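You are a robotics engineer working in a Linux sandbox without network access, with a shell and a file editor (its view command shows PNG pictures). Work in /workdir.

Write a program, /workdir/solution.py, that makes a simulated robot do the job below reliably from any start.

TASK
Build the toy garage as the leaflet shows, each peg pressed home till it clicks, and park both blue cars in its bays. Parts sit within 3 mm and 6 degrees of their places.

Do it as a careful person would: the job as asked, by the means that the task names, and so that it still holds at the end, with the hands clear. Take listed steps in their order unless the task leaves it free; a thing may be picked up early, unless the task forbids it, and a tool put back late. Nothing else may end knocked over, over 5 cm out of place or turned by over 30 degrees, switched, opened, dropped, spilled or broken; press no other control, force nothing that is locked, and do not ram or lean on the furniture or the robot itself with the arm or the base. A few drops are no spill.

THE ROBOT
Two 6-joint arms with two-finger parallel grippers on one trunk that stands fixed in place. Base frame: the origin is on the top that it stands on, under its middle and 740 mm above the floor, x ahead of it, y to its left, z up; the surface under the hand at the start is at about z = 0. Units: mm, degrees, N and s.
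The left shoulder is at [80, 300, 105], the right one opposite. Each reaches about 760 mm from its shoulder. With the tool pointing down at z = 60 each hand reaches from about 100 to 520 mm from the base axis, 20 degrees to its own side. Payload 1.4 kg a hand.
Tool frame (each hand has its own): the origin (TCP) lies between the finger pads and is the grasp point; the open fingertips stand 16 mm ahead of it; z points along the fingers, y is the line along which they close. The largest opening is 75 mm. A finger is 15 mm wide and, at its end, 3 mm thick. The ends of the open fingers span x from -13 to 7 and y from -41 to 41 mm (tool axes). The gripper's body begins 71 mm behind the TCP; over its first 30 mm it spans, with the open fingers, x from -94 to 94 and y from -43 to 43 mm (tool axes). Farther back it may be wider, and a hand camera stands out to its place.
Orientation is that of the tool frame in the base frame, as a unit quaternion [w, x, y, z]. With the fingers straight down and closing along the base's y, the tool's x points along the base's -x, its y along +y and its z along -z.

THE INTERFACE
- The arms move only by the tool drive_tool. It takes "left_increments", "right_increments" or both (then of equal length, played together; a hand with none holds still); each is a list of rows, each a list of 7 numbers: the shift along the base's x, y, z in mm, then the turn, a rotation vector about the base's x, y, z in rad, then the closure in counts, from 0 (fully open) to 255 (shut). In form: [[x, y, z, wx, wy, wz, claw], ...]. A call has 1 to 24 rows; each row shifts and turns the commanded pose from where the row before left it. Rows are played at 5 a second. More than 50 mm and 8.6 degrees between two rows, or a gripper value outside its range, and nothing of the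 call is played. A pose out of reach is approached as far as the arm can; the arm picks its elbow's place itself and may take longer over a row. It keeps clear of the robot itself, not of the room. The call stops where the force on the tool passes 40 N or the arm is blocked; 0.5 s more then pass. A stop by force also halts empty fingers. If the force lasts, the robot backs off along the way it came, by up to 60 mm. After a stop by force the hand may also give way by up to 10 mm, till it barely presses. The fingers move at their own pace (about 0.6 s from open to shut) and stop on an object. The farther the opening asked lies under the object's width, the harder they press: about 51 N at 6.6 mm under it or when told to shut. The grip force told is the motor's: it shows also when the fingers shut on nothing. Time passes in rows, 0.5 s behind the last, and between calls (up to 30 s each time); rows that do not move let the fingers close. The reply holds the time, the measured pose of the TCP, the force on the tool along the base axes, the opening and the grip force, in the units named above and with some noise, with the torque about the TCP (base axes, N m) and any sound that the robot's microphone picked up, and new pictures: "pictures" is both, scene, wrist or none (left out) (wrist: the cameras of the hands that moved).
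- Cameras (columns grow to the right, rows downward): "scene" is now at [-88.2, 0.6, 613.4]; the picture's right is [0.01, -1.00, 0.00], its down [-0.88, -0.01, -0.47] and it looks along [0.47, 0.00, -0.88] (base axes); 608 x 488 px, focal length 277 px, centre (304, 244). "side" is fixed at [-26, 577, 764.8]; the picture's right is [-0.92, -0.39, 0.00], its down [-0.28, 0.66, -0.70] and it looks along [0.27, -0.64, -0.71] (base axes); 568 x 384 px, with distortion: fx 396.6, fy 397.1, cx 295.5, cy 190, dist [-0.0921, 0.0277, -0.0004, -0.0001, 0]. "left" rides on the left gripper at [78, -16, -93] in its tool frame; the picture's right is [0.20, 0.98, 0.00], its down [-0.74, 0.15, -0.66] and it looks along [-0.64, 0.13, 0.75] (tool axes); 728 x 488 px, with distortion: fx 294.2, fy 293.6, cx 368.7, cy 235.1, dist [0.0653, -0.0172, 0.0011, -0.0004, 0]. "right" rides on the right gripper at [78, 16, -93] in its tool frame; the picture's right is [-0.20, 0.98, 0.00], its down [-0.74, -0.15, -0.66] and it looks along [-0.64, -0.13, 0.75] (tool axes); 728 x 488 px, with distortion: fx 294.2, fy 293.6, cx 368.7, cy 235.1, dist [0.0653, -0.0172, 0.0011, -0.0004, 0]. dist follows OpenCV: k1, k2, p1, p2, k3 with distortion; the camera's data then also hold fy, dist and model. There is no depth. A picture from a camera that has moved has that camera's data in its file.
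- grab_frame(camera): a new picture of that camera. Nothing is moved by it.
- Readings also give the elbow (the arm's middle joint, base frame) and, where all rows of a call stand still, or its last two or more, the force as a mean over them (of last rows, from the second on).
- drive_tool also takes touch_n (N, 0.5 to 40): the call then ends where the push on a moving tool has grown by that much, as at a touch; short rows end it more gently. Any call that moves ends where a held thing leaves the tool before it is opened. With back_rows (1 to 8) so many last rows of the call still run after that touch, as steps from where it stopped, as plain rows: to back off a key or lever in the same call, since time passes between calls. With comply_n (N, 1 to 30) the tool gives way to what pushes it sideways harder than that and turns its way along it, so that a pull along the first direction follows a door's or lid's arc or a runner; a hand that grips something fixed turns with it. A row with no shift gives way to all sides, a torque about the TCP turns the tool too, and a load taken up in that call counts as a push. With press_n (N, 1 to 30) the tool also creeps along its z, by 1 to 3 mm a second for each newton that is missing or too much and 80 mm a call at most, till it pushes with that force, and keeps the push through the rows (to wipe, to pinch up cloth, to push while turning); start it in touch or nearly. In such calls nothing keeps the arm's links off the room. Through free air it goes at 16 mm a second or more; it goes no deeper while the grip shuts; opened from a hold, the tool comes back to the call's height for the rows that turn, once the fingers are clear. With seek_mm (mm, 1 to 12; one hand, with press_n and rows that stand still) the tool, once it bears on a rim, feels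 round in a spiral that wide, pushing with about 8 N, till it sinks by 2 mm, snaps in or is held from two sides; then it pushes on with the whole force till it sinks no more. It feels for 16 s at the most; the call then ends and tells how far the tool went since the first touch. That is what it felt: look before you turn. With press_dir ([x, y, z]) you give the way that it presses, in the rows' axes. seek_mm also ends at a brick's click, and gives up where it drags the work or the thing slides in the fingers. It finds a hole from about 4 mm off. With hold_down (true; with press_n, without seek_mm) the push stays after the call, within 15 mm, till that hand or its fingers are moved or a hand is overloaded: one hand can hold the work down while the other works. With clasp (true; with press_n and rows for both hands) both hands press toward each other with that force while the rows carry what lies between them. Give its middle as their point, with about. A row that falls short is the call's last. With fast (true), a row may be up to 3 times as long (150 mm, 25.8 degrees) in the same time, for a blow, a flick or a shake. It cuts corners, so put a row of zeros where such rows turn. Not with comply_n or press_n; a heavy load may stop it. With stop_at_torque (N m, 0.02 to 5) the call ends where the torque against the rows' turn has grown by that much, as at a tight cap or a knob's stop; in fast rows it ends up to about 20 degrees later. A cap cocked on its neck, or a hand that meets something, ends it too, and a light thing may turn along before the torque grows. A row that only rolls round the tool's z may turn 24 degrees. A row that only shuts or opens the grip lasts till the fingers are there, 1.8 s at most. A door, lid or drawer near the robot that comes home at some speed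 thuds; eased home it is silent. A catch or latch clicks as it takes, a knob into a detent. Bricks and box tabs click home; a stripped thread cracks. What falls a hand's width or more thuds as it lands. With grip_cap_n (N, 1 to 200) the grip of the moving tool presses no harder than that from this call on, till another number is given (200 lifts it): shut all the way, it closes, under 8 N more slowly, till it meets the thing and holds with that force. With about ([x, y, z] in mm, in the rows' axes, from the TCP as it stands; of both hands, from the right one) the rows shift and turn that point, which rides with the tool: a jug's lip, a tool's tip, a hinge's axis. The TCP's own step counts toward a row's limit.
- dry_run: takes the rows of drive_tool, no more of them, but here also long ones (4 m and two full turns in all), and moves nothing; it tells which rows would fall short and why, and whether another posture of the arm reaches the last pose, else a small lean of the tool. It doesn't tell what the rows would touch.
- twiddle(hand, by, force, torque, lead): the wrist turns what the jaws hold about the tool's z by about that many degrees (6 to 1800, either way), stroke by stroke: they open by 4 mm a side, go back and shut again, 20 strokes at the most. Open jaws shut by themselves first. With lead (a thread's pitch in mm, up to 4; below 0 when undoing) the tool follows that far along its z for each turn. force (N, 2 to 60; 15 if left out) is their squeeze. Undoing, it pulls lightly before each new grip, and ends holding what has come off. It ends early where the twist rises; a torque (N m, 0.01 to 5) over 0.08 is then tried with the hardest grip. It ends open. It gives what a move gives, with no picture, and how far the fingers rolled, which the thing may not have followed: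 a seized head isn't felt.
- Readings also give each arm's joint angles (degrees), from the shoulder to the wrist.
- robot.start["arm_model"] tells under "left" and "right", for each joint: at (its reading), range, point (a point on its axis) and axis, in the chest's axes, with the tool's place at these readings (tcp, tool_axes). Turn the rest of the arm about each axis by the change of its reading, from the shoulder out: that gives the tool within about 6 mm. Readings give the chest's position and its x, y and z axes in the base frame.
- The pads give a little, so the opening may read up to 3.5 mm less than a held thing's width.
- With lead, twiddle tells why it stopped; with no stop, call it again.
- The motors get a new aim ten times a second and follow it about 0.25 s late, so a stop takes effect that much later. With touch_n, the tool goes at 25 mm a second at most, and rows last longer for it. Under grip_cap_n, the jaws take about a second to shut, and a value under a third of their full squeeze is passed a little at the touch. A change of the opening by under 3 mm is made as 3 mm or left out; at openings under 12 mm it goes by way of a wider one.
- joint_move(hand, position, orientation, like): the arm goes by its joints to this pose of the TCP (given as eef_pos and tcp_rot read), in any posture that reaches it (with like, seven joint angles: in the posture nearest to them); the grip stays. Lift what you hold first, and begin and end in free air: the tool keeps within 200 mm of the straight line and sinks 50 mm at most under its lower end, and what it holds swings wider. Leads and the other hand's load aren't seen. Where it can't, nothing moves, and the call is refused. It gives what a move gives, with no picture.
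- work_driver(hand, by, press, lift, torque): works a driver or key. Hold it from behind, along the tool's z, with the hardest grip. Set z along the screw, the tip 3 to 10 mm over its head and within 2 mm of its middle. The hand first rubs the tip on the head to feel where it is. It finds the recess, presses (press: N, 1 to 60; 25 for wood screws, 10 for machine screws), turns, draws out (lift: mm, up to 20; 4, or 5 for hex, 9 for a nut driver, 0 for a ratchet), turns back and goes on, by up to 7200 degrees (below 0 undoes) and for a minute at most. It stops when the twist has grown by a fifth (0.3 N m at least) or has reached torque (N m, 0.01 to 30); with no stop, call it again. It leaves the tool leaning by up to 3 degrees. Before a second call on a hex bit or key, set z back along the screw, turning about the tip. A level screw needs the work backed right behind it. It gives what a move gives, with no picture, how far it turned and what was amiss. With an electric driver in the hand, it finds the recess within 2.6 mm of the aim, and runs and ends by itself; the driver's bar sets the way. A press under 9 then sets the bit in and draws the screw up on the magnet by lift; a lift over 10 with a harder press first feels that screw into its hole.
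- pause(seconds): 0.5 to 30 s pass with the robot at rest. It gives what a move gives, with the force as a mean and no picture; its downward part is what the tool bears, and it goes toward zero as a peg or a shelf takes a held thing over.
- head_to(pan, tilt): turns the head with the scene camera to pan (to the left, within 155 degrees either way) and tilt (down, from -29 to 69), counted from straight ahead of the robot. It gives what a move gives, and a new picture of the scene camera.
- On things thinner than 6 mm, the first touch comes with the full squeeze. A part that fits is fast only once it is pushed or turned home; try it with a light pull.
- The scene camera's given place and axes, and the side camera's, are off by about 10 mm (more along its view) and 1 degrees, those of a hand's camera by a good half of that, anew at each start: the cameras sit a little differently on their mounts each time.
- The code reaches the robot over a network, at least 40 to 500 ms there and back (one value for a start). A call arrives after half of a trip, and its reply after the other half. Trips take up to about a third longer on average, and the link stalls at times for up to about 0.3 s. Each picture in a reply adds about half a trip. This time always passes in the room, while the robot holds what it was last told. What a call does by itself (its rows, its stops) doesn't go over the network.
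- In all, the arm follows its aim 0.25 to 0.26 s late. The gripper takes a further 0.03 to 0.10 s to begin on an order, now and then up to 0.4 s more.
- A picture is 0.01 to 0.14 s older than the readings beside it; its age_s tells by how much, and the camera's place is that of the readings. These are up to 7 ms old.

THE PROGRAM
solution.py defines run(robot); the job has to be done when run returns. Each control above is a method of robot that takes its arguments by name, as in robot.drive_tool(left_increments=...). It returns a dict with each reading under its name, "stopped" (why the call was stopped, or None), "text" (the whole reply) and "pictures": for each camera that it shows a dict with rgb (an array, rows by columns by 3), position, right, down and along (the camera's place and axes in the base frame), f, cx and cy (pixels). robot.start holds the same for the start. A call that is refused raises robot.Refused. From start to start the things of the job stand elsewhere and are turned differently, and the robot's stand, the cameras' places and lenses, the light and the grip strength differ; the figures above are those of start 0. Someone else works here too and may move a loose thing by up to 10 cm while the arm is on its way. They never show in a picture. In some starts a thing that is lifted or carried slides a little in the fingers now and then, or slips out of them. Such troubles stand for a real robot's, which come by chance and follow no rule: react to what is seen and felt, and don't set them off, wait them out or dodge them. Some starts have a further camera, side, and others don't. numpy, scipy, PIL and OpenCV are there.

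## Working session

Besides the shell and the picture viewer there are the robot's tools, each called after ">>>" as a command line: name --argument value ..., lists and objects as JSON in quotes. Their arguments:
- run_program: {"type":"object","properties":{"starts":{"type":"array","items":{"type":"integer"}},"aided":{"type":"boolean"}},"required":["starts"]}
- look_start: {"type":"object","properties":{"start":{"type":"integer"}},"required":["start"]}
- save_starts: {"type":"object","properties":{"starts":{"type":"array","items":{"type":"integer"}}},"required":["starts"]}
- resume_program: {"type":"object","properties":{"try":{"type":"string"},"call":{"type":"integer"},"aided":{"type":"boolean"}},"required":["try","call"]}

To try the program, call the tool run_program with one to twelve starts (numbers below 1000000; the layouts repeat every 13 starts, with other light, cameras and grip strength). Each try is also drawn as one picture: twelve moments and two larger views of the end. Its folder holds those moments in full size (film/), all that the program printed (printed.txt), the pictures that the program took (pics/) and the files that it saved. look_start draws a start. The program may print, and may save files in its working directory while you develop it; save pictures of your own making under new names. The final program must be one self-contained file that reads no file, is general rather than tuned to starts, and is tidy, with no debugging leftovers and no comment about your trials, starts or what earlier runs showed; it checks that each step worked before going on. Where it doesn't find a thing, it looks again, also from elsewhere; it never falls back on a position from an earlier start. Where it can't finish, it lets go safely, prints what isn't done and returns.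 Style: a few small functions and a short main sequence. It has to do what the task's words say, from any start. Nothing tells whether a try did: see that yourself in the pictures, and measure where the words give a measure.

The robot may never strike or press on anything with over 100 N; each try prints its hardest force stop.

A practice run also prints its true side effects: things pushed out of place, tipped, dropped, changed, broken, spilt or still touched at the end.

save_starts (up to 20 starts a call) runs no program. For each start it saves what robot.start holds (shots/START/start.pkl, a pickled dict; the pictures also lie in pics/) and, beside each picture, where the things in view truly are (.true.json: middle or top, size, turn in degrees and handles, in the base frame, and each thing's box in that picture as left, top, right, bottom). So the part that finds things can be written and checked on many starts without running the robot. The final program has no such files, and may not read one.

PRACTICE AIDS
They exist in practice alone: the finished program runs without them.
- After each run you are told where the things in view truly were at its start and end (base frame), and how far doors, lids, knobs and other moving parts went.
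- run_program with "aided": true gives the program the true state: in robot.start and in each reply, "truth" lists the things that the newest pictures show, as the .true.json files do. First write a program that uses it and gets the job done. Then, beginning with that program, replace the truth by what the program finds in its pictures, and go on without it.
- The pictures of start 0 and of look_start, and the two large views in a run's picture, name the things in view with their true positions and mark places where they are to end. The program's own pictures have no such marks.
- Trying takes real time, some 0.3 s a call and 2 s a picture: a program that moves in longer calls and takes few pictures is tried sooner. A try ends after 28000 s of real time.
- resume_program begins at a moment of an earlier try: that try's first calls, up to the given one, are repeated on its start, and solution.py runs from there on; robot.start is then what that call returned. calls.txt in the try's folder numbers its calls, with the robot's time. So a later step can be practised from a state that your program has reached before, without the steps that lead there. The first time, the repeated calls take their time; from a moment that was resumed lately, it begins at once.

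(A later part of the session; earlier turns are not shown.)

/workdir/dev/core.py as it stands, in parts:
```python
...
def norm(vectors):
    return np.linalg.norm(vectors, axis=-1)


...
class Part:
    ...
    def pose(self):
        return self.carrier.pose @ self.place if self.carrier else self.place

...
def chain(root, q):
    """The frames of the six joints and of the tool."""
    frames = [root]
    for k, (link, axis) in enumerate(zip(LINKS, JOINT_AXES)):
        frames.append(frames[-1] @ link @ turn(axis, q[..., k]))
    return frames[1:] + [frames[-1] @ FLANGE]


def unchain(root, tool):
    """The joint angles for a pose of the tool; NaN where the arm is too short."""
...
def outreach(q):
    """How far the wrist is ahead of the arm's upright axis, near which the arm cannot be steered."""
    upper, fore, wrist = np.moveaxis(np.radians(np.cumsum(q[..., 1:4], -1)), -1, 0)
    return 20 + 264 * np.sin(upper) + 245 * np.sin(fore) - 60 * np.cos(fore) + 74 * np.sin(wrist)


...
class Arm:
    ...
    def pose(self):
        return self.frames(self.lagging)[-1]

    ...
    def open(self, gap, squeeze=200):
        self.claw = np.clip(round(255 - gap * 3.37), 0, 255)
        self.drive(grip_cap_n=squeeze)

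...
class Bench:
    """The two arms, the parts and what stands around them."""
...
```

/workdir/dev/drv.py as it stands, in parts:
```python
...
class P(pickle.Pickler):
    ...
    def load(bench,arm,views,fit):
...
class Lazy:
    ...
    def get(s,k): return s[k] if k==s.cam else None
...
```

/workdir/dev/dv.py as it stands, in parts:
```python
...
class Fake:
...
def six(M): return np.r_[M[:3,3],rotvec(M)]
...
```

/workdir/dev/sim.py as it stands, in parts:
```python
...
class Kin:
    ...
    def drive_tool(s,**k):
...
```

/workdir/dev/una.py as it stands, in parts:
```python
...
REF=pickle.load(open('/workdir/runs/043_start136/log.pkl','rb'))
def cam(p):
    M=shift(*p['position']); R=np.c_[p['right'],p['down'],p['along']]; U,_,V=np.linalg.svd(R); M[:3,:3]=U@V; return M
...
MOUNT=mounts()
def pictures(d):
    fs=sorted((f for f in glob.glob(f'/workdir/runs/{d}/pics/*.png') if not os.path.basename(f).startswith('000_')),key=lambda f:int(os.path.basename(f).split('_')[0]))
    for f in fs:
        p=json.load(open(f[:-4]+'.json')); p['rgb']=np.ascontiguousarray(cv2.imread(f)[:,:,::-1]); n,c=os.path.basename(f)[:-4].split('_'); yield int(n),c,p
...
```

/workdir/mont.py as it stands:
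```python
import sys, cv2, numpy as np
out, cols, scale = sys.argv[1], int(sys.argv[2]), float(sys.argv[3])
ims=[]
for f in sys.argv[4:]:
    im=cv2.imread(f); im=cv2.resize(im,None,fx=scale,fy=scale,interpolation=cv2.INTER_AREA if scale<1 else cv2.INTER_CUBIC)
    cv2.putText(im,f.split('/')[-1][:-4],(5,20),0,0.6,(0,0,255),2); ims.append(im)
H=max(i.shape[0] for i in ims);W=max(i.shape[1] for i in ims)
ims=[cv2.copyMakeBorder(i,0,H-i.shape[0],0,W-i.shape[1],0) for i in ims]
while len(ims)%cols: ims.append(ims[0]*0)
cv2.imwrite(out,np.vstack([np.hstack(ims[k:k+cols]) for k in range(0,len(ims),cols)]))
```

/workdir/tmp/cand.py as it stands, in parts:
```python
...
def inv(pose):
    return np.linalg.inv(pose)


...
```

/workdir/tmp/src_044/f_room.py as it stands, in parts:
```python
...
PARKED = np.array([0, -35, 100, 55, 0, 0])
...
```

View /workdir/runs/045_start159/film.png

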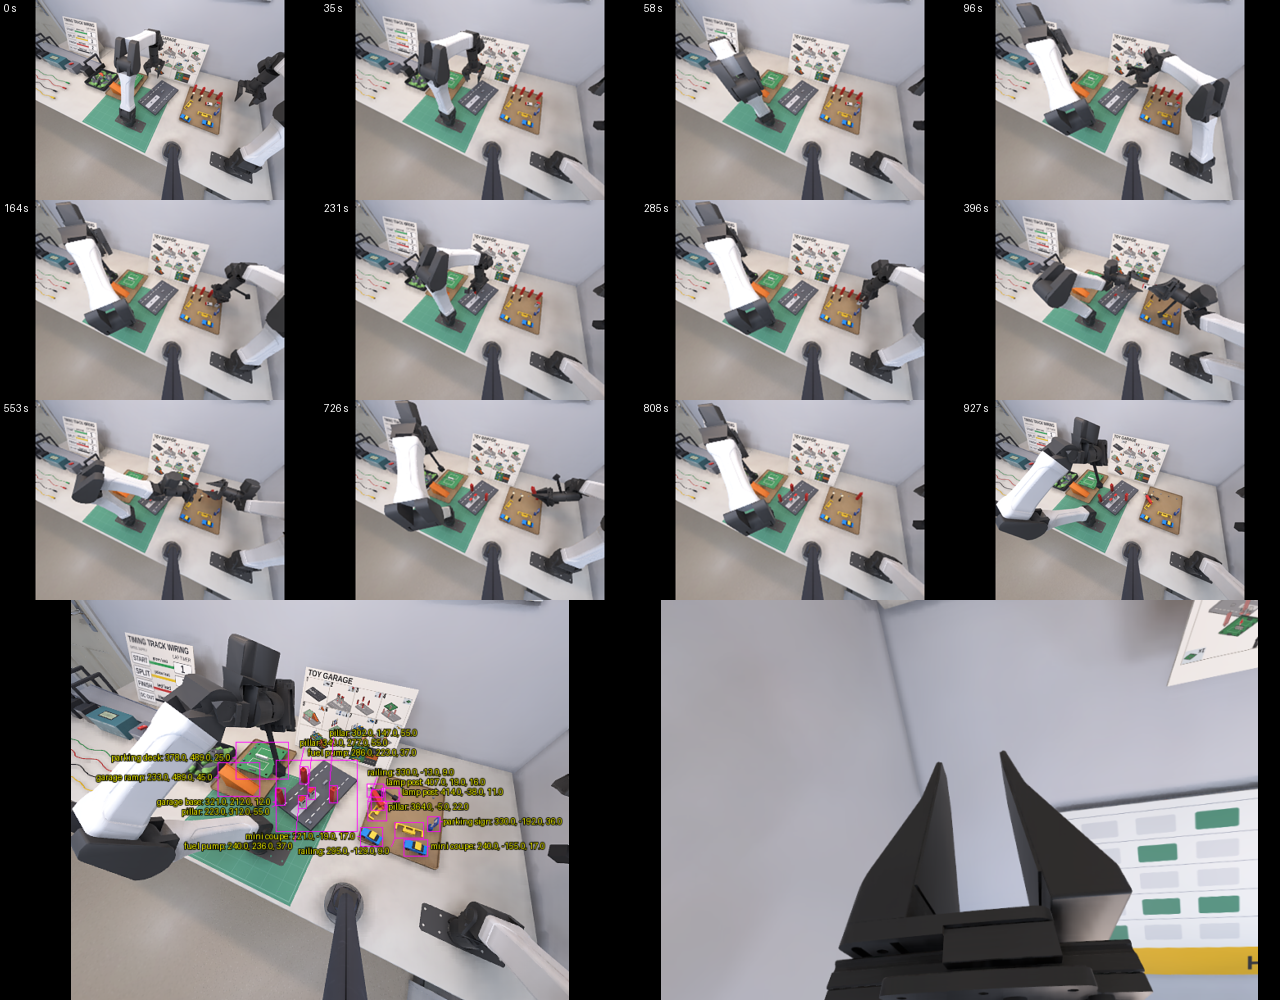

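```bash
cd /workdir; ls runs/045_start159/pics/*.png | sed 's#.*/##; s/.png//; s/_left/l/; s/_right/r/' | sort -n | tail -32 | tr '\n' ' '; echo; awk '$1>=640' runs/045_start159/calls.txt | awk '{printf "%s:%s%s ", $1,$2,substr($4,3,1)}'; ls runs/045_start159/film
```

```text
433l 449l 453l 460r 464r 484r 489r 495l 499l 518l 522l 526l 550l 554l 577l 581l 587r 591r 614r 618r 624l 628l 649l 655l 659l 683r 687r 701r 705r 713l 718l 759l 
640:821.7y 641:822.8i 642:822.9y 643:826.3i 644:826.4y 645:827.3i 646:827.4y 647:828.3i 648:828.5y 649:831.5i 650:831.7y 651:832.5i 652:834.2y 653:838.8i 654:839.0y 655:839.9i 656:840.2y 657:841.3i 658:841.5y 659:847.0i 660:847.2y 661:848.7i 662:848.8y 663:849.7i 664:850.1y 665:852.4i 666:852.5y 667:853.4i 668:853.7y 669:855.4i 670:855.5y 671:856.6i 672:856.7y 673:862.4i 674:862.5y 675:863.4i 676:863.6y 677:864.4i 678:864.6y 679:865.6i 680:865.8y 681:869.1i 682:869.3y 683:873.1i 684:873.3y 685:874.5i 686:874.7y 687:877.8i 688:877.9y 689:880.0i 690:880.2y 691:885.0i 692:885.1y 693:886.4i 694:886.5y 695:889.6i 696:889.8y 697:892.0i 698:892.5y 699:896.2i 700:897.6y 701:900.3i 702:900.8y 703:906.3i 704:906.5y 705:907.7i 706:907.9y 707:908.7i 708:909.0y 709:910.2i 710:910.4y 711:911.5i 712:911.6y 713:915.1i 714:915.3y 715:920.8i 716:921.0y 717:921.1y 718:921.4y 719:924.0i 720:924.3y 721:924.4y 722:924.7y 723:924.9y 724:925.2y 725:925.3y 726:925.6y 727:925.8y 728:926.1y 729:926.2y 730:926.5y 731:926.6y 732:926.8y 733:927.0y 734:927.2y 735:927.4y 00_0s.png
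01_35s.png
02_58s.png
03_96s.png
04_164s.png
05_231s.png
06_285s.png
07_396s.png
08_553s.png
09_726s.png
10_808s.png
11_927s.png
```

```bash
cd /workdir && P=runs/045_start159/pics; python mont.py tmp/m.png 3 0.62 $P/683_right.png $P/687_right.png $P/701_right.png $P/705_right.png $P/713_left.png $P/718_left.png $P/759_left.png runs/045_start159/film/11_927s.png && cat > dev/b20.py <<'EOF'
from una import *
b=Bench(Fake(REF[0][2]))
for n,c,p in pictures('045_start159'):
    if n>=683:
        arm=b.arms[c=='right']; T=cam(p)@inv(MOUNT[c]); q=unchain(arm.foot,T); print(n,c,q.round(1),T[:3,3].round(),T[:3,2].round(2),'outreach',outreach(q).round())
EOF
cd dev && python b20.py; cat ../runs/045_start159/pics/759_left.json | head -c 600
```

```text
683 right [ 11.9  32.8  69.4  74.5  15.6 -77. ] [ 469. -210.   88.] [-0.    0.27 -0.96] outreach 419.0
687 right [ 14.2  33.4  76.8  66.4  15.6 -76.8] [ 467. -194.   51.] [-0.01  0.27 -0.96] outreach 420.0
701 right [ 14.4  33.5  73.2  70.7  15.6 -77. ] [ 465. -192.   66.] [-0.02  0.27 -0.96] outreach 421.0
705 right [ 19.7  -2.5 128.  -52.1  59.5  -9. ] [401. -29. 281.] [0.17 0.98 0.15] outreach 314.0
713 left [ -13.1   21.7  113.2  -82.2  -73.8 -100.8] [402.  44. 274.] [-0.   -0.99  0.17] outreach 392.0
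718 left [-19.   23.  110.4 -75.9 -69.3 -96.2] [399.   2. 276.] [-0.02 -0.98  0.19] outreach 405.0
759 left [-71.7 -11.7 125.2  -5.5  -8.6  18.5] [ 185. -113.  207.] [ 0.15 -0.94 -0.31] outreach 285.0
{"position": [172.4, -0.2, 160.0], "right": [0.9879, 0.1404, 0.066], "down": [-0.1156, 0.3818, 0.917], "along": [0.1036, -0.9135, 0.3933], "f": 294.2, "cx": 368.7, "cy": 235.1, "fy": 293.6, "dist": [0.0653, -0.0172, 0.0011, -0.0004, 0], "model": "radial", "age_s": 0.039}
```

View /workdir/tmp/m.png

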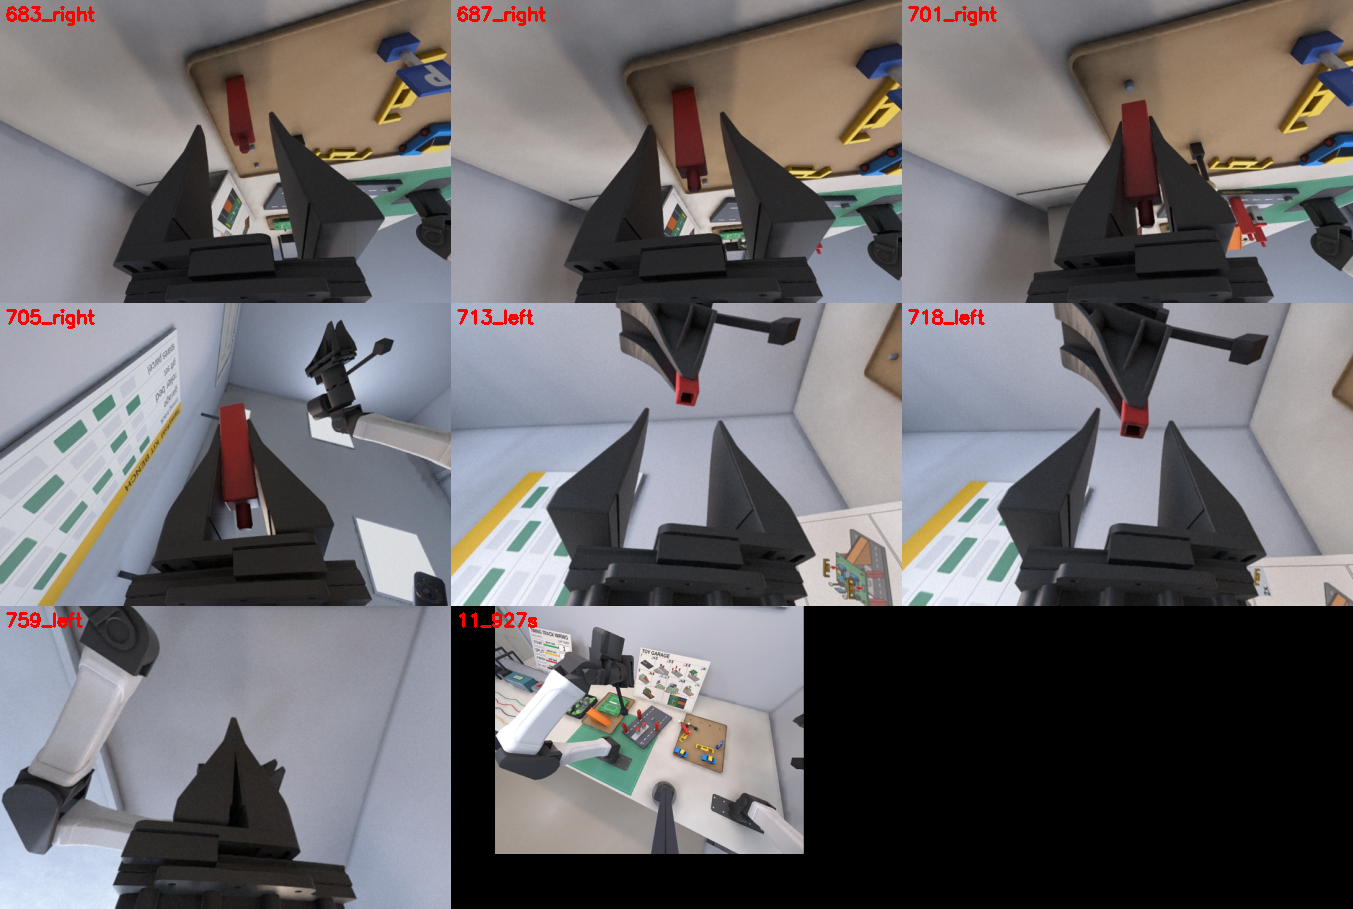

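```bash
cd /workdir && cat > dev/b21.py <<'EOF'
from drv import *
d='/workdir/runs/040_start120'
log=pickle.load(open(d+'/log.pkl','rb'))
calls=[l.split() for l in open(d+'/calls.txt')]
pics=sorted(int(os.path.basename(f).split('_')[0]) for f in glob.glob(d+'/pics/*.png') if not os.path.basename(f).startswith('000'))
print(len(log),len(calls),pics[-1])
ks=[k for k,(n,a,r) in enumerate(log) if a.get('pictures')]
print([(k,p) for k,p in zip(ks,pics[1:])][::8])
i=0
for k,(n,a,r) in enumerate(log[1:260],1):
    if k>85 and k<135: print(k,n,{x:v for x,v in a.items() if 'incr' not in x},r.get('clock'),calls[k-1][1:] if k<=len(calls) else '')
EOF
cd dev && python b21.py 2>&1 | cut -c1-200 | head -60; cat drv.py | head -70
```

```text
1834 1833 1898
[(7, 8), (47, 57), (87, 105), (129, 153), (193, 222), (260, 293), (332, 369), (418, 459), (501, 545), (575, 621), (660, 708), (735, 785), (805, 857), (869, 922), (941, 996), (1016, 1072), (1088, 1145)
86 dry_run {} None ['125.9', 's', 'dry_run']
87 drive_tool {'pictures': 'wrist'} 126.8 ['126.8', 's', 'drive_tool']
88 dry_run {} None ['127.3', 's', 'dry_run']
89 drive_tool {} 129.4 ['129.4', 's', 'drive_tool']
90 dry_run {} None ['129.7', 's', 'dry_run']
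91 drive_tool {'pictures': 'wrist'} 130.7 ['130.7', 's', 'drive_tool']
92 dry_run {} None ['161.1', 's', 'dry_run']
93 drive_tool {} 166.7 ['166.7', 's', 'drive_tool']
94 dry_run {} None ['166.9', 's', 'dry_run']
95 drive_tool {} 168.1 ['168.1', 's', 'drive_tool']
96 dry_run {} None ['168.4', 's', 'dry_run']
97 drive_tool {} 174.0 ['174.0', 's', 'drive_tool']
98 dry_run {} None ['174.2', 's', 'dry_run']
99 drive_tool {} 177.4 ['177.4', 's', 'drive_tool']
100 dry_run {} None ['177.7', 's', 'dry_run']
101 drive_tool {'pictures': 'wrist'} 178.7 ['178.7', 's', 'drive_tool']
102 dry_run {} None ['179.3', 's', 'dry_run']
103 drive_tool {} 181.7 ['181.7', 's', 'drive_tool']
104 dry_run {} None ['181.9', 's', 'dry_run']
105 drive_tool {'pictures': 'wrist'} 182.9 ['182.9', 's', 'drive_tool']
106 dry_run {} None ['183.6', 's', 'dry_run']
107 drive_tool {} 186.3 ['186.3', 's', 'drive_tool']
108 dry_run {} None ['186.6', 's', 'dry_run']
109 drive_tool {'pictures': 'wrist'} 187.8 ['187.8', 's', 'drive_tool']
110 dry_run {} None ['188.4', 's', 'dry_run']
111 drive_tool {} 190.7 ['190.7', 's', 'drive_tool']
112 dry_run {} None ['191.0', 's', 'dry_run']
113 drive_tool {'pictures': 'wrist'} 192.0 ['192.0', 's', 'drive_tool']
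114 dry_run {} None ['192.7', 's', 'dry_run']
115 drive_tool {} 198.2 ['198.2', 's', 'drive_tool']
116 dry_run {} None ['198.6', 's', 'dry_run']
117 drive_tool {} 203.3 ['203.3', 's', 'drive_tool']
118 dry_run {} None ['203.6', 's', 'dry_run']
119 drive_tool {'pictures': 'wrist'} 204.6 ['204.6', 's', 'drive_tool']
120 dry_run {} None ['234.9', 's', 'dry_run']
121 drive_tool {'grip_cap_n': 200} 236.1 ['236.1', 's', 'drive_tool']
122 dry_run {} None ['236.5', 's', 'dry_run']
123 drive_tool {} 241.7 ['241.7', 's', 'drive_tool']
124 dry_run {} None ['242.0', 's', 'dry_run']
125 drive_tool {'pictures': 'wrist'} 242.9 ['242.9', 's', 'drive_tool']
126 dry_run {} None ['244.3', 's', 'dry_run']
127 drive_tool {} 247.9 ['247.9', 's', 'drive_tool']
128 dry_run {} None ['248.1', 's', 'dry_run']
129 drive_tool {'pictures': 'wrist'} 249.2 ['249.2', 's', 'drive_tool']
130 dry_run {} None ['250.2', 's', 'dry_run']
131 drive_tool {} 252.6 ['252.6', 's', 'drive_tool']
132 dry_run {} None ['252.8', 's', 'dry_run']
133 drive_tool {} 254.0 ['254.0', 's', 'drive_tool']
134 dry_run {} None ['254.3', 's', 'dry_run']
# development driver: logs, overlays, checkpoints
from dv import *
import traceback, copyreg, io
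SHAPES={s.name:s for s in KINDS.values()}; SHAPES.update({f'tray{k}':s for k,s in enumerate(TRAYS)})
class P(pickle.Pickler):
    def persistent_id(s,o):
        if isinstance(o,Shape): return next(k for k,v in SHAPES.items() if v is o)
        if isinstance(o,(Spy,Replay,Fake)): return 'robot'
        if isinstance(o,np.ndarray) and o.dtype==np.uint8 and o.ndim==3: return 'rgb'
def dump(o,f): P(open(f,'wb')).dump(o)
def undump(f,robot=None):
    o=undump_(f,robot); b=o[0] if isinstance(o,tuple) else o
    if isinstance(b,Bench): b.__dict__.setdefault("tried",[]); b.fence(max(440,*[p.centre[0]+20 for p in b.parts]))
    return o
def undump_(f,robot=None):
    class U(pickle.Unpickler):
        def persistent_load(s,k): return robot if k=='robot' else None if k=='rgb' else SHAPES[k]
    return U(open(f,'rb')).load()
PLAIN=None
def hooks(robot):
    def drive(arm,rows,opt,r):
        odd={k:v for k,v in r.items() if k not in robot.start and 'joints allow' not in k and 'mean force' not in k and k not in('truth',)}
        odd={k:v for k,v in odd.items() if not k.startswith('stop')}
        if odd or r['stopped']: print(f'    [{robot.n}] {arm.name} {str(r["stopped"] or "").replace("; the commanded pose is now the measured one","")} {odd}',flush=True)
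    def view(bench,v,found):
        s=' '.join(f'{p.shape.name}:{a:.2f}/{n}' for p,(a,n) in found.items())
        print(f'    [{v.n}] look {v.arm.name} {np.array(v.slack)} {s}',flush=True)
        cv2.imwrite(f'v{v.n:04d}.jpg',draw(v,list(found)+[a.load for a in bench.arms if a.load])[:,:,::-1],[1,92])
    def load(bench,arm,views,fit):
        extra=''
        if robot.truth:
            tb=[t for t in robot.truth if t['name']=='garage base']; c=[t for t in robot.truth if KINDS.get(t['name']) is arm.load.shape]
            if tb and c:
                mine=arm.load.pose; t=min(c,key=lambda t:norm(apply(mine,arm.load.shape.centre)-t['centre']))
                extra=f" truth-mine {apply(inv(truth_part(tb[0]).pose),t['centre'])-apply(inv(bench.base.pose)@mine,arm.load.shape.centre)} tilt {t['tilt']}/{np.degrees(np.arccos(mine[2,2])):.0f}"
        print(f'    [{robot.n}] load {arm.name} {fit:.2f} slid {six(arm.load.place@arm.grasp)}{extra}',flush=True)
        for v in views: cv2.imwrite(f'h{v.n:04d}.jpg',draw(v,[arm.load])[:,:,::-1],[1,92])
    core.dbg_load=load
    init=View.__init__
    def init2(s,*a,**k): init(s,*a,**k); s.n=robot.n
    View.__init__=init2
    def mark(bench,name):
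        dump(bench,f'cp{robot.n:04d}.pkl'); print(f'== checkpoint {robot.n} {name} cpu {time.process_time():.0f} clock {robot.last.get("clock")}',flush=True)
    def state(bench,arm): dump((bench,arm.name,None,None),f's{robot.n:04d}.pkl')
    core.dbg_drive,core.dbg_view,core.dbg_mark,core.dbg_state=drive,view,mark,state
def wrap(robot,body,n0=0):
    sys.stdout=open('out.txt','w'); robot=Spy(robot,False); robot.n=n0; hooks(robot)
    try: body(robot)
    except Exception: print(traceback.format_exc())
    print('cpu',time.process_time(),robot.n)
    pickle.dump(robot.log,open('log.pkl','wb')); sys.stdout.flush()
def rest_of_job(bench):
    bench.patience=40; build(bench); withdraw(bench)
import re
def pic_of(d,n,cam):
    "the picture of call n"
    fs=sorted((f for f in glob.glob(f'{d}/pics/*.png') if not os.path.basename(f).startswith('000_')),key=lambda f:int(os.path.basename(f).split('_')[0])); log=pickle.load(open(f'{d}/log.pkl','rb'))
    k=sum(1 for name,a,r in log[1:n] if a.get('pictures') or name in('grab_frame','head_to')); assert fs[k].endswith(cam+'.png'),fs[k]
    return np.ascontiguousarray(cv2.imread(fs[k])[:,:,::-1])
def load_log(d):
    "the Spy log with the pictures put back"
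    log=pickle.load(open(f'{d}/log.pkl','rb')); fs=sorted((f for f in glob.glob(f'{d}/pics/*.png') if not os.path.basename(f).startswith('000_')),key=lambda f:int(os.path.basename(f).split('_')[0])); k=0
    for i,(n,a,r) in enumerate(log):
        if i and r.get('pictures'):
            (cam,p),=r['pictures'].items(); f=fs[k]; k+=1; assert f.endswith(cam+'.png'),(f,cam); r['pictures']=Lazy(cam,p,f)
    return log
class Lazy:
    def __init__(s,cam,base,f): s.cam,s.base,s.f=cam,base,f
    def get(s,k): return s[k] if k==s.cam else None
    def __getitem__(s,k): return dict(s.base,rgb=np.ascontiguousarray(cv2.imread(s.f)[:,:,::-1]))
```

```bash
cd /workdir && awk '$1>=618 && $1<=720 {d=$2-p; if($4=="drive_tool") printf "%s:%.1f(%.1f) ",$1,d,g; else g=d; p=$2}' runs/045_start159/calls.txt; echo; cat dev/dv.py | head -50; cat dev/full.py
```

```text
618:792.2(0.0) 619:1.2(0.0) 620:1.3(0.0) 621:1.1(0.0) 623:1.1(0.1) 625:4.3(0.1) 627:3.7(2.6) 629:1.0(0.2) 631:4.4(0.3) 633:0.8(0.2) 635:3.1(0.7) 637:0.9(0.1) 639:1.6(0.5) 641:1.1(0.2) 643:3.4(0.1) 645:0.9(0.1) 647:0.9(0.1) 649:3.0(0.2) 651:0.8(0.2) 653:4.6(1.7) 655:0.9(0.2) 657:1.1(0.3) 659:5.5(0.2) 661:1.5(0.2) 663:0.9(0.1) 665:2.3(0.4) 667:0.9(0.1) 669:1.7(0.3) 671:1.1(0.1) 673:5.7(0.1) 675:0.9(0.1) 677:0.8(0.2) 679:1.0(0.2) 681:3.3(0.2) 683:3.8(0.2) 685:1.2(0.2) 687:3.1(0.2) 689:2.1(0.1) 691:4.8(0.2) 693:1.3(0.1) 695:3.1(0.1) 697:2.2(0.2) 699:3.7(0.5) 701:2.7(1.4) 703:5.5(0.5) 705:1.2(0.2) 707:0.8(0.2) 709:1.2(0.3) 711:1.1(0.2) 713:3.5(0.1) 715:5.5(0.2) 719:2.6(0.3) 
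import os; os.environ['OMP_NUM_THREADS']='1'; os.environ['OPENBLAS_NUM_THREADS']='1'
import pickle, time, json, sys
from core import *
import core
cv2.setNumThreads(1)
np.set_printoptions(precision=2, suppress=True, linewidth=190)
def save(f,im): cv2.imwrite(f if '/' in f else '/workdir/tmp/'+f,np.ascontiguousarray(im[:,:,::-1]))
def grid(ims,c):
    H=max(i.shape[0] for i in ims);W=max(i.shape[1] for i in ims)
    ims=[cv2.copyMakeBorder(i,0,H-i.shape[0]+2,0,W-i.shape[1]+2,0) for i in ims]
    while len(ims)%c: ims.append(ims[0]*0)
    return np.vstack([np.hstack(ims[k:k+c]) for k in range(0,len(ims),c)])
def draw(v,parts,k=1,mask=True):
    im=v.rgb.copy()
    if mask: m=v.free<110; im[m]=im[m]//2+np.array([40,0,40],np.uint8)
    im=cv2.resize(im,None,fx=k,fy=k,interpolation=cv2.INTER_CUBIC)
    for p in parts:
        pts,al,col,out=visible_edges(v,p,parts)
        for u,o in zip(v.pixel(pts),out): cv2.circle(im,tuple(np.round((u+.5)*k-.5).astype(int)),int(k>1.5),(0,255,255) if o==1 else (255,0,255) if o>.2 else (255,255,0),-1)
    return im
class Fake:
    def __init__(s,r): s.start=r
KINDS={'garage base':BASE,'parking deck':DECK,'mini coupe':CAR,'fuel pump':PUMP,'pillar':PILLAR,'garage ramp':RAMP,'lamp post':LAMP,'parking sign':SIGN,'railing':RAIL}
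def truth_part(t,sg=1):
    S=KINDS[t['name']]; return Part(S,shift(*t['centre'])@turn(Z,t['yaw'])@turn(X,sg*t['tilt'])@shift(*-S.centre))
def six(M): return np.r_[M[:3,3],rotvec(M)]
class Spy:
    """Wraps the robot; logs each call."""
    def __init__(s,robot,keep=True):
        s.r=robot; s.start=robot.start; s.Refused=robot.Refused; s.log=[('start',{},robot.start)]; s.keep=keep; s.n=0; s.truth=robot.start.get('truth'); s.last=robot.start
    def __getattr__(s,name):
        f=getattr(s.r,name)
        def g(**k):
            r=f(**k); s.n+=1
            if name=='dry_run': s.log.append((name,{},dict(text=r['text'],pictures={}))); return r
            s.last=r
            if r.get('truth'): s.truth=r['truth']
            s.log.append((name,k,r if s.keep else dict(r,pictures={c:dict(p,rgb=None) for c,p in r['pictures'].items()}))); return r
        return g
class Replay:
    def __init__(s,log): s.log=log; s.k=0; s.start=log[0][2]
    def __getattr__(s,name):
        def g(**k):
            s.k+=1; assert s.log[s.k][0]==name,(s.k,name,s.log[s.k][0]); return s.log[s.k][2]
        return g
import glob
def truth_of(s): return json.load(open(glob.glob(f'/workdir/shots/{s%13}/pics/*scene*true.json')[0]))['things']
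def rebuild(log):
    bench=Bench(Fake(log[0][2])); views=[]
    for name,k,r in log[1:]:
import sys; sys.path.insert(0,'/workdir/dev')
from drv import *
def run(robot): wrap(robot,core.run)
```

```bash
cd /workdir && cat > solution.py <<'EOF'
import sys; sys.path.insert(0,'/workdir/dev')
from drv import *
def show(tag,r):
    print(tag,r.get('clock'),r.get('stopped'))
    for a in('left','right'): print('  ',a,r[a+'_eef_pos'],'F',r[a+'_ft_force'],'gap',r[a+'_gripper_width'],'grip',r[a+'_grip_force'],r[a+'_joint angles'])
def run(robot):
    s=robot.start; show('start',s); b=Bench(robot); L,R=b.arms
    print(L.q,R.q,six(inv(R.pose)@L.pose))
    if s['clock']<900:
        r=robot.drive_tool(left_increments=[[0]*6+[255]],right_increments=[[0]*6+[255]],pictures='both'); show('still',r)
        r=robot.drive_tool(right_increments=[[0]*6+[150]],grip_cap_n=200,pictures='wrist'); show('open',r)
        r=robot.drive_tool(left_increments=[[0]*6+[255]]*2,pictures='wrist'); show('left',r)
        d=-R.pose[:3,2]*5
        for k in range(3):
            r=robot.drive_tool(right_increments=[[*d,0,0,0,150]]*4+[[0]*6+[150]]*2,pictures='wrist'); show('back',r)
        r=robot.drive_tool(left_increments=[[0]*6+[255]]*2,pictures='wrist'); show('left',r)
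    else:
        print('outreach',outreach(L.q))
        for row in ([0]*6,[10,0,0,0,0,0],[0,0,-10,0,0,0],[0,0,10,0,0,0],[0,10,0,0,0,0]):
            print(row,robot.dry_run(left_increments=[row+[150]]*3)['text'][:500])
        r=robot.joint_move(hand='left',position=s['left_eef_pos'],orientation=s['left_tcp_rot'],like=s['left_joint angles']); show('same',r)
        for row in ([0]*6,[10,0,0,0,0,0],[0,0,-10,0,0,0]):
            print(row,robot.dry_run(left_increments=[row+[150]]*3)['text'][:500])
        q=PARKED+np.array([50,0,0,0,0,0]); T=chain(L.foot,q)[-1]; quat=np.roll(Rotation.from_matrix(T[:3,:3]).as_quat(),1)
        r=robot.joint_move(hand='left',position=T[:3,3].tolist(),orientation=quat.tolist(),like=[-50,-35,0,100,55,90,0]); show('park',r)
EOF
```

```text
(no output)
```

>>> resume_program --try "045_start159" --call 677

```text
start 159: the program ran to its end; ended at 875 s after 7 calls; force stops 0; side effects: garage pillar is still touched; picture: runs/046_start159/film.png
truly, at the start (base frame, mm): garage base middle [322.0, 212.0, 12.0], turned -16.0 degrees; parking deck middle [378.0, 489.0, 25.0], turned -90.0 degrees; mini coupe middle [221.0, -19.0, 17.0], turned -102.0 degrees; mini coupe middle [240.0, -155.0, 17.0], turned -90.0 degrees; fuel pump middle [391.0, -142.0, 12.0], turned -166.0 degrees; fuel pump middle [400.0, -192.0, 27.0], turned -90.0 degrees; pillar middle [465.0, -18.0, 45.0], turned -90.0 degrees; pillar middle [465.0, -76.0, 45.0], turned -90.0 degrees; pillar middle [465.0, -134.0, 45.0], turned -90.0 degrees; pillar middle [465.0, -192.0, 45.0], turned -90.0 degrees; garage ramp middle [233.0, 489.0, 45.0], turned -90.0 degrees; lamp post middle [400.0, -18.0, 38.0], turned -90.0 degrees; lamp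 post middle [400.0, -76.0, 38.0], turned -90.0 degrees; parking sign middle [330.0, -192.0, 36.0], turned -90.0 degrees; railing middle [330.0, -12.0, 9.0], turned 162.0 degrees; railing middle [295.0, -129.0, 9.0], turned 93.0 degrees
truly, at the end (base frame, mm): garage base middle [321.0, 212.0, 12.0], turned -16.0 degrees; parking deck middle [378.0, 489.0, 25.0], turned -90.0 degrees; mini coupe middle [221.0, -19.0, 17.0], turned -102.0 degrees; mini coupe middle [240.0, -155.0, 17.0], turned -90.0 degrees; fuel pump middle [286.0, 223.0, 37.0], turned 164.0 degrees; fuel pump middle [240.0, 236.0, 37.0], turned 163.0 degrees; pillar middle [340.0, 277.0, 55.0], turned -16.0 degrees; pillar middle [302.0, 147.0, 55.0], turned -16.0 degrees; pillar middle [223.0, 312.0, 55.0], turned 75.0 degrees; pillar middle [363.0, -69.0, 271.0], turned -15.0 degrees; garage ramp middle [233.0, 489.0, 45.0], turned -90.0 degrees; lamp post middle [400.0, -18.0, 38.0], turned -90.0 degrees; lamp post middle [400.0, -76.0, 38.0], turned -90.0 degrees; parking sign middle [330.0, -192.0, 36.0], turned -90.0 degrees; railing middle [330.0, -12.0, 9.0], turned 162.0 degrees; railing middle [295.0, -129.0, 9.0], turned 93.0 degrees
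start 864.4 None
   left [397.9, -16.2, 281.1] F [0.1, 0.4, 1.0] gap 21.1 grip 54.7 [21.5, 24.0, 0.0, 108.3, -74.3, 23.0, 95.5]
   right [399.9, -30.4, 277.6] F [0.8, 1.1, 0.1] gap 16.9 grip 59.4 [19.6, -2.7, 0.0, 128.8, -52.6, 30.4, -8.8]
[-21.52  23.98 108.37 -74.22 -67.02 -95.42] [ 19.58  -2.63 128.77 -52.66  59.61  -8.74] [ -3.1    3.44  14.02 126.51 123.17 -33.83]
still 865.3 None
   left [397.9, -16.2, 281.1] F [-0.6, -0.6, -0.3] gap 21.0 grip 54.1 [21.5, 24.0, 0.0, 108.3, -74.3, 23.0, 95.5]
   right [399.9, -30.4, 277.6] F [2.2, -0.4, -1.0] gap 16.9 grip 59.0 [19.6, -2.7, 0.0, 128.8, -52.6, 30.4, -8.7]
open 866.6 None
   left [400.3, -16.5, 282.5] F [0.0, 0.1, -1.0] gap 20.4 grip 50.5 [21.5, 24.0, 0.0, 108.3, -74.3, 23.9, 95.6]
   right [397.1, -29.7, 276.5] F [1.5, -0.3, -0.1] gap 30.9 grip 0.0 [19.7, -2.7, 0.0, 128.9, -52.5, 29.7, -8.6]
left 867.8 None
   left [400.3, -16.5, 282.5] F [-0.5, 0.0, -0.1] gap 20.3 grip 50.3 [21.5, 24.0, 0.0, 108.3, -74.3, 23.8, 95.6]
   right [397.0, -29.7, 276.5] F [1.1, 1.1, 0.3] gap 30.9 grip 0.0 [19.7, -2.7, 0.0, 128.9, -52.5, 29.7, -8.6]
back 869.7 None
   left [395.1, -22.7, 281.6] F [-0.4, -5.2, -0.1] gap 20.2 grip 49.4 [22.5, 24.0, 0.0, 108.3, -74.1, 23.8, 95.0]
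   right [390.7, -40.5, 275.5] F [2.3, 6.1, 0.6] gap 30.9 grip 0.2 [17.8, -3.5, 0.0, 130.7, -55.7, 26.7, -6.3]
back 871.7 None
   left [386.2, -32.4, 280.5] F [-0.9, -10.3, 0.2] gap 19.9 grip 47.9 [24.2, 24.0, 0.0, 108.3, -73.6, 23.8, 94.2]
   right [381.2, -52.5, 273.7] F [2.9, 12.3, 2.3] gap 30.9 grip 0.0 [15.5, -4.4, 0.0, 133.0, -60.4, 23.0, -2.7]
back 873.6 None
   left [378.9, -41.7, 279.3] F [-2.2, -17.7, 0.5] gap 19.7 grip 47.3 [25.7, 24.1, 0.0, 108.3, -73.0, 24.1, 93.7]
   right [373.0, -64.3, 271.8] F [3.4, 17.8, 1.2] gap 30.9 grip 0.1 [13.3, -4.6, 0.0, 134.8, -66.1, 19.4, 1.7]
left 874.8 None
   left [378.9, -41.8, 279.2] F [-3.0, -16.7, 0.0] gap 19.7 grip 47.3 [25.7, 24.1, 0.0, 108.3, -73.0, 24.1, 93.7]
   right [373.0, -64.4, 271.7] F [2.5, 17.9, 0.9] gap 30.9 grip 0.2 [13.3, -4.6, 0.0, 134.9, -66.1, 19.4, 1.7]
```

>>> resume_program --try "045_start159" --call 719

```text
start 159: the program ran to its end; ended at 928 s after 10 calls; force stops 1, the hardest at 44 N; side effects: none; picture: runs/047_start159/film.png
truly, at the start (base frame, mm): garage base middle [322.0, 212.0, 12.0], turned -16.0 degrees; parking deck middle [378.0, 489.0, 25.0], turned -90.0 degrees; mini coupe middle [221.0, -19.0, 17.0], turned -102.0 degrees; mini coupe middle [240.0, -155.0, 17.0], turned -90.0 degrees; fuel pump middle [391.0, -142.0, 12.0], turned -166.0 degrees; fuel pump middle [400.0, -192.0, 27.0], turned -90.0 degrees; pillar middle [465.0, -18.0, 45.0], turned -90.0 degrees; pillar middle [465.0, -76.0, 45.0], turned -90.0 degrees; pillar middle [465.0, -134.0, 45.0], turned -90.0 degrees; pillar middle [465.0, -192.0, 45.0], turned -90.0 degrees; garage ramp middle [233.0, 489.0, 45.0], turned -90.0 degrees; lamp post middle [400.0, -18.0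, 38.0], turned -90.0 degrees; lamp post middle [400.0, -76.0, 38.0], turned -90.0 degrees; parking sign middle [330.0, -192.0, 36.0], turned -90.0 degrees; railing middle [330.0, -12.0, 9.0], turned 162.0 degrees; railing middle [295.0, -129.0, 9.0], turned 93.0 degrees
truly, at the end (base frame, mm): garage base middle [321.0, 212.0, 12.0], turned -16.0 degrees; parking deck middle [378.0, 489.0, 25.0], turned -90.0 degrees; mini coupe middle [221.0, -19.0, 17.0], turned -102.0 degrees; mini coupe middle [240.0, -155.0, 17.0], turned -90.0 degrees; fuel pump middle [286.0, 223.0, 37.0], turned 164.0 degrees; fuel pump middle [240.0, 236.0, 37.0], turned 163.0 degrees; pillar middle [340.0, 277.0, 55.0], turned -16.0 degrees; pillar middle [302.0, 147.0, 55.0], turned -16.0 degrees; pillar middle [223.0, 312.0, 55.0], turned 75.0 degrees; pillar middle [364.0, -5.0, 22.0], turned 73.0 degrees; garage ramp middle [233.0, 489.0, 45.0], turned -90.0 degrees; lamp post middle [407.0, 19.0, 16.0], turned -101.0 degrees; lamp post middle [414.0, -38.0, 11.0], turned -111.0 degrees; parking sign middle [330.0, -192.0, 36.0], turned -90.0 degrees; railing middle [330.0, -13.0, 9.0], turned 162.0 degrees; railing middle [295.0, -129.0, 9.0], turned 93.0 degrees
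start 924.0 None
   left [294.1, 283.6, 302.4] F [0.6, -0.3, -0.4] gap 30.9 grip 0.0 [18.6, -41.1, 0.0, 108.4, 52.7, 114.8, 15.8]
   right [304.4, -303.7, 321.8] F [-0.6, 1.0, 0.6] gap 30.9 grip 0.1 [0.1, -35.5, 0.0, 99.2, 56.9, 91.4, -0.5]
[-18.53 -41.08 108.32  52.78  24.79 -15.77] [  0.21 -35.47  99.25  56.85  -1.46  -0.46] [ 16.14 587.36 -12.13  -9.55  -3.89  -6.14]
outreach 113.27983285378794
[0, 0, 0, 0, 0, 0] every row is in reach
[10, 0, 0, 0, 0, 0] every row is in reach
[0, 0, -10, 0, 0, 0] every row is in reach
[0, 0, 10, 0, 0, 0] every row is in reach
[0, 10, 0, 0, 0, 0] every row is in reach
same 925.6 None
   left [294.1, 283.2, 302.3] F [-0.1, -0.8, -0.3] gap 30.9 grip 0.1 [18.6, -41.1, 0.0, 108.4, 52.7, 114.8, 15.8]
   right [304.4, -304.0, 321.7] F [0.2, -0.6, 0.6] gap 30.9 grip 0.0 [0.0, -35.5, 0.0, 99.2, 56.9, 91.3, -0.5]
[0, 0, 0, 0, 0, 0] every row is in reach
[10, 0, 0, 0, 0, 0] every row is in reach
[0, 0, -10, 0, 0, 0] every row is in reach
park 927.7 None
   left [220.8, 495.7, 317.9] F [0.1, 0.6, -1.9] gap 30.9 grip 0.0 [-49.7, -35.4, 0.0, 101.3, 53.8, 91.7, 1.2]
   right [304.4, -304.0, 321.7] F [-0.2, -0.1, 0.5] gap 30.9 grip 0.1 [0.0, -35.5, 0.0, 99.3, 56.9, 91.3, -0.5]
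```

```bash
cd /workdir && ls runs/046_start159/pics/*.png | sed 's#.*/##' | tr '\n' ' '; P=runs/046_start159/pics; python mont.py tmp/m.png 2 0.9 $(ls $P/*_left.png $P/*_right.png | grep -v 000_ | head -4) ; cat > dev/b22.py <<'EOF'
# hand-overs in aided logs: taker's gap before / after the giver opens, force after backing off
from drv import *
rows=[]
for d in sorted(glob.glob('/workdir/runs/03[3-9]_start*')+glob.glob('/workdir/runs/040_start*')):
    if not os.path.exists(d+'/log.pkl') or not os.path.exists(d+'/out.txt'): continue
    log=pickle.load(open(d+'/log.pkl','rb')); D=[(k,a,r) for k,(n,a,r) in enumerate(log) if n=='drive_tool']
    W=[float(l.split()[2]) for l in open(d+'/out.txt') if l.startswith('hand over')]; G=[]
    cur=None
    for l in open(d+'/out.txt'):
        if l.startswith('hand over'): cur=float(l.split()[2])
        elif l.startswith('  gap') and cur: G.append((float(l.split()[1]),cur)); cur=None
    for i,(k,a,r) in enumerate(D[:-2]):
        g='left' if 'left_increments' in a else 'right'; t='right' if g=='left' else 'left'; p=D[i-1][2]
        if i and 'grip_cap_n' in a and a[g+'_increments'][-1][6]<250 and p[g+'_grip_force']>20 and p[t+'_grip_force']>20 and t+'_increments' in D[i-1][1]:
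            w=[w for x,w in G if abs(x-p[t+'_gripper_width'])<1e-6]
            n=D[i+1][2]
            if w: rows.append((w[0],p[t+'_gripper_width']-w[0],r[t+'_gripper_width']-w[0],n[t+'_gripper_width']-w[0],norm(np.array(n[g+'_ft_force'])),norm(np.array(n[t+'_ft_force'])),int(d.split('start')[1]),k))
A=np.array(rows); print(len(A))
for w in np.unique(A[:,0]):
    B=A[A[:,0]==w]; print(w,len(B),'before',B[:,1].min().round(1),B[:,1].max().round(1),'opened',B[:,2].min().round(1),B[:,2].max().round(1),'backed',B[:,3].max().round(1),'F',B[:,4].max().round(1),B[:,5].max().round(1))
print(A[(A[:,1]>0.8)|(A[:,4]>4)].round(1))
EOF
cd dev && python b22.py
```

```text
730_left.png 730_right.png 730_scene.png 731_right.png 732_left.png 733_right.png 734_right.png 735_right.png 736_left.png 271
4.0 6 before -1.1 -0.9 opened -1.1 -0.9 backed -0.9 F 2.5 1.4
9.0 35 before -1.2 -0.6 opened -1.2 -0.6 backed -0.6 F 3.2 1.7
10.0 9 before -0.9 -0.6 opened -0.9 -0.6 backed -0.6 F 2.5 1.5
13.0 12 before -0.6 -0.4 opened -0.6 -0.4 backed -0.4 F 2.3 1.5
14.0 1 before -0.7 -0.7 opened -0.7 -0.7 backed -0.7 F 1.5 0.7
15.0 6 before -2.1 -0.5 opened -2.1 -0.5 backed -0.5 F 3.5 1.5
16.0 26 before -1.8 -0.8 opened -1.8 -0.8 backed -0.8 F 3.4 1.7
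18.0 62 before -1.3 3.3 opened -1.3 0.6 backed -0.5 F 3.2 1.8
22.0 7 before -1.1 -0.7 opened -1.1 -0.7 backed -0.7 F 3.1 1.4
23.0 12 before -1.0 -0.9 opened -1.0 -0.9 backed -0.9 F 2.5 1.2
24.0 11 before -1.2 -0.8 opened -1.2 -0.8 backed -0.8 F 3.4 1.5
26.0 1 before -2.1 -2.1 opened -2.1 -2.1 backed -2.1 F 2.7 1.6
27.0 21 before -1.2 -0.6 opened -1.2 -0.9 backed -0.9 F 2.8 1.5
28.0 6 before -1.2 -1.0 opened -1.2 -1.0 backed -1.0 F 2.6 1.5
31.0 5 before -0.4 0.3 opened -0.4 0.3 backed 0.3 F 2.3 1.4
32.0 20 before -1.3 -1.0 opened -1.3 -1.0 backed -1.0 F 3.6 1.5
42.0 7 before -10.8 -7.4 opened -10.8 -7.4 backed -7.4 F 3.0 1.2
45.0 2 before -0.9 -0.8 opened -0.9 -0.8 backed -0.8 F 2.2 1.8
48.0 22 before -1.0 -0.1 opened -1.0 -0.1 backed -0.1 F 2.6 2.0
[[ 18.    3.3   0.6  -0.5   1.6   0.9  81.  756. ]]
```

View /workdir/tmp/m.png

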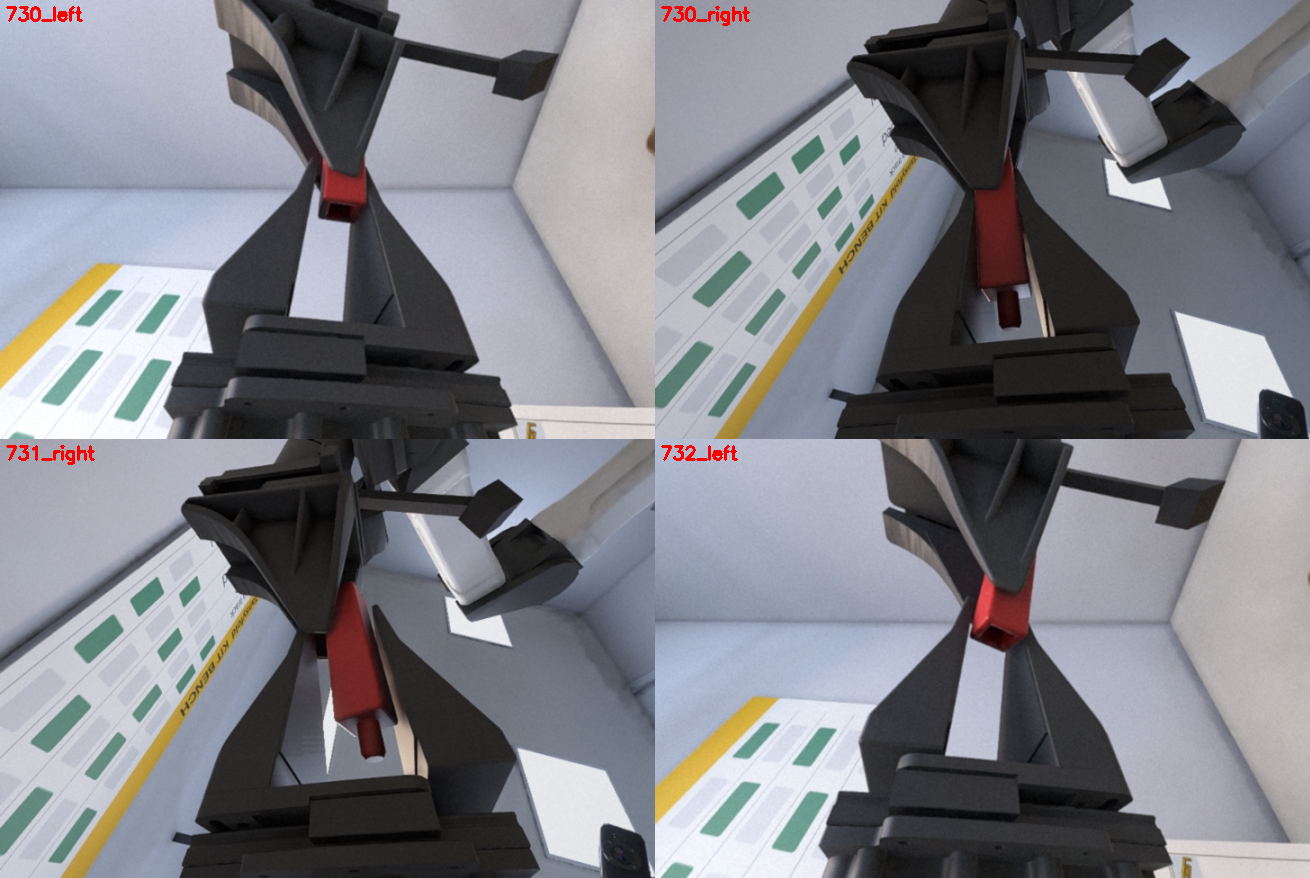

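```bash
cd /workdir && cat > solution.py <<'EOF'
import sys; sys.path.insert(0,'/workdir/dev')
from drv import *
def show(tag,r):
    print(tag,r.get('clock'),r.get('stopped'))
    for a in('left','right'): print('  ',a,r[a+'_eef_pos'],'F',r[a+'_ft_force'],'gap',r[a+'_gripper_width'],r[a+'_joint angles'])
def run(robot):
    s=robot.start; show('start',s)
    r=robot.drive_tool(left_increments=[[0]*6+[0]]*8,grip_cap_n=200); show('left opened',r)
    b=Bench(robot); L,R=b.arms; d=-R.pose[:3,2]*10
    r=robot.drive_tool(right_increments=[[*d,0,0,0,150]]*8+[[0]*6+[150]]*3); show('right back',r)
    r=robot.drive_tool(left_increments=[[0]*6+[0]]*8); show('left still',r)
EOF
```

```text
(no output)
```

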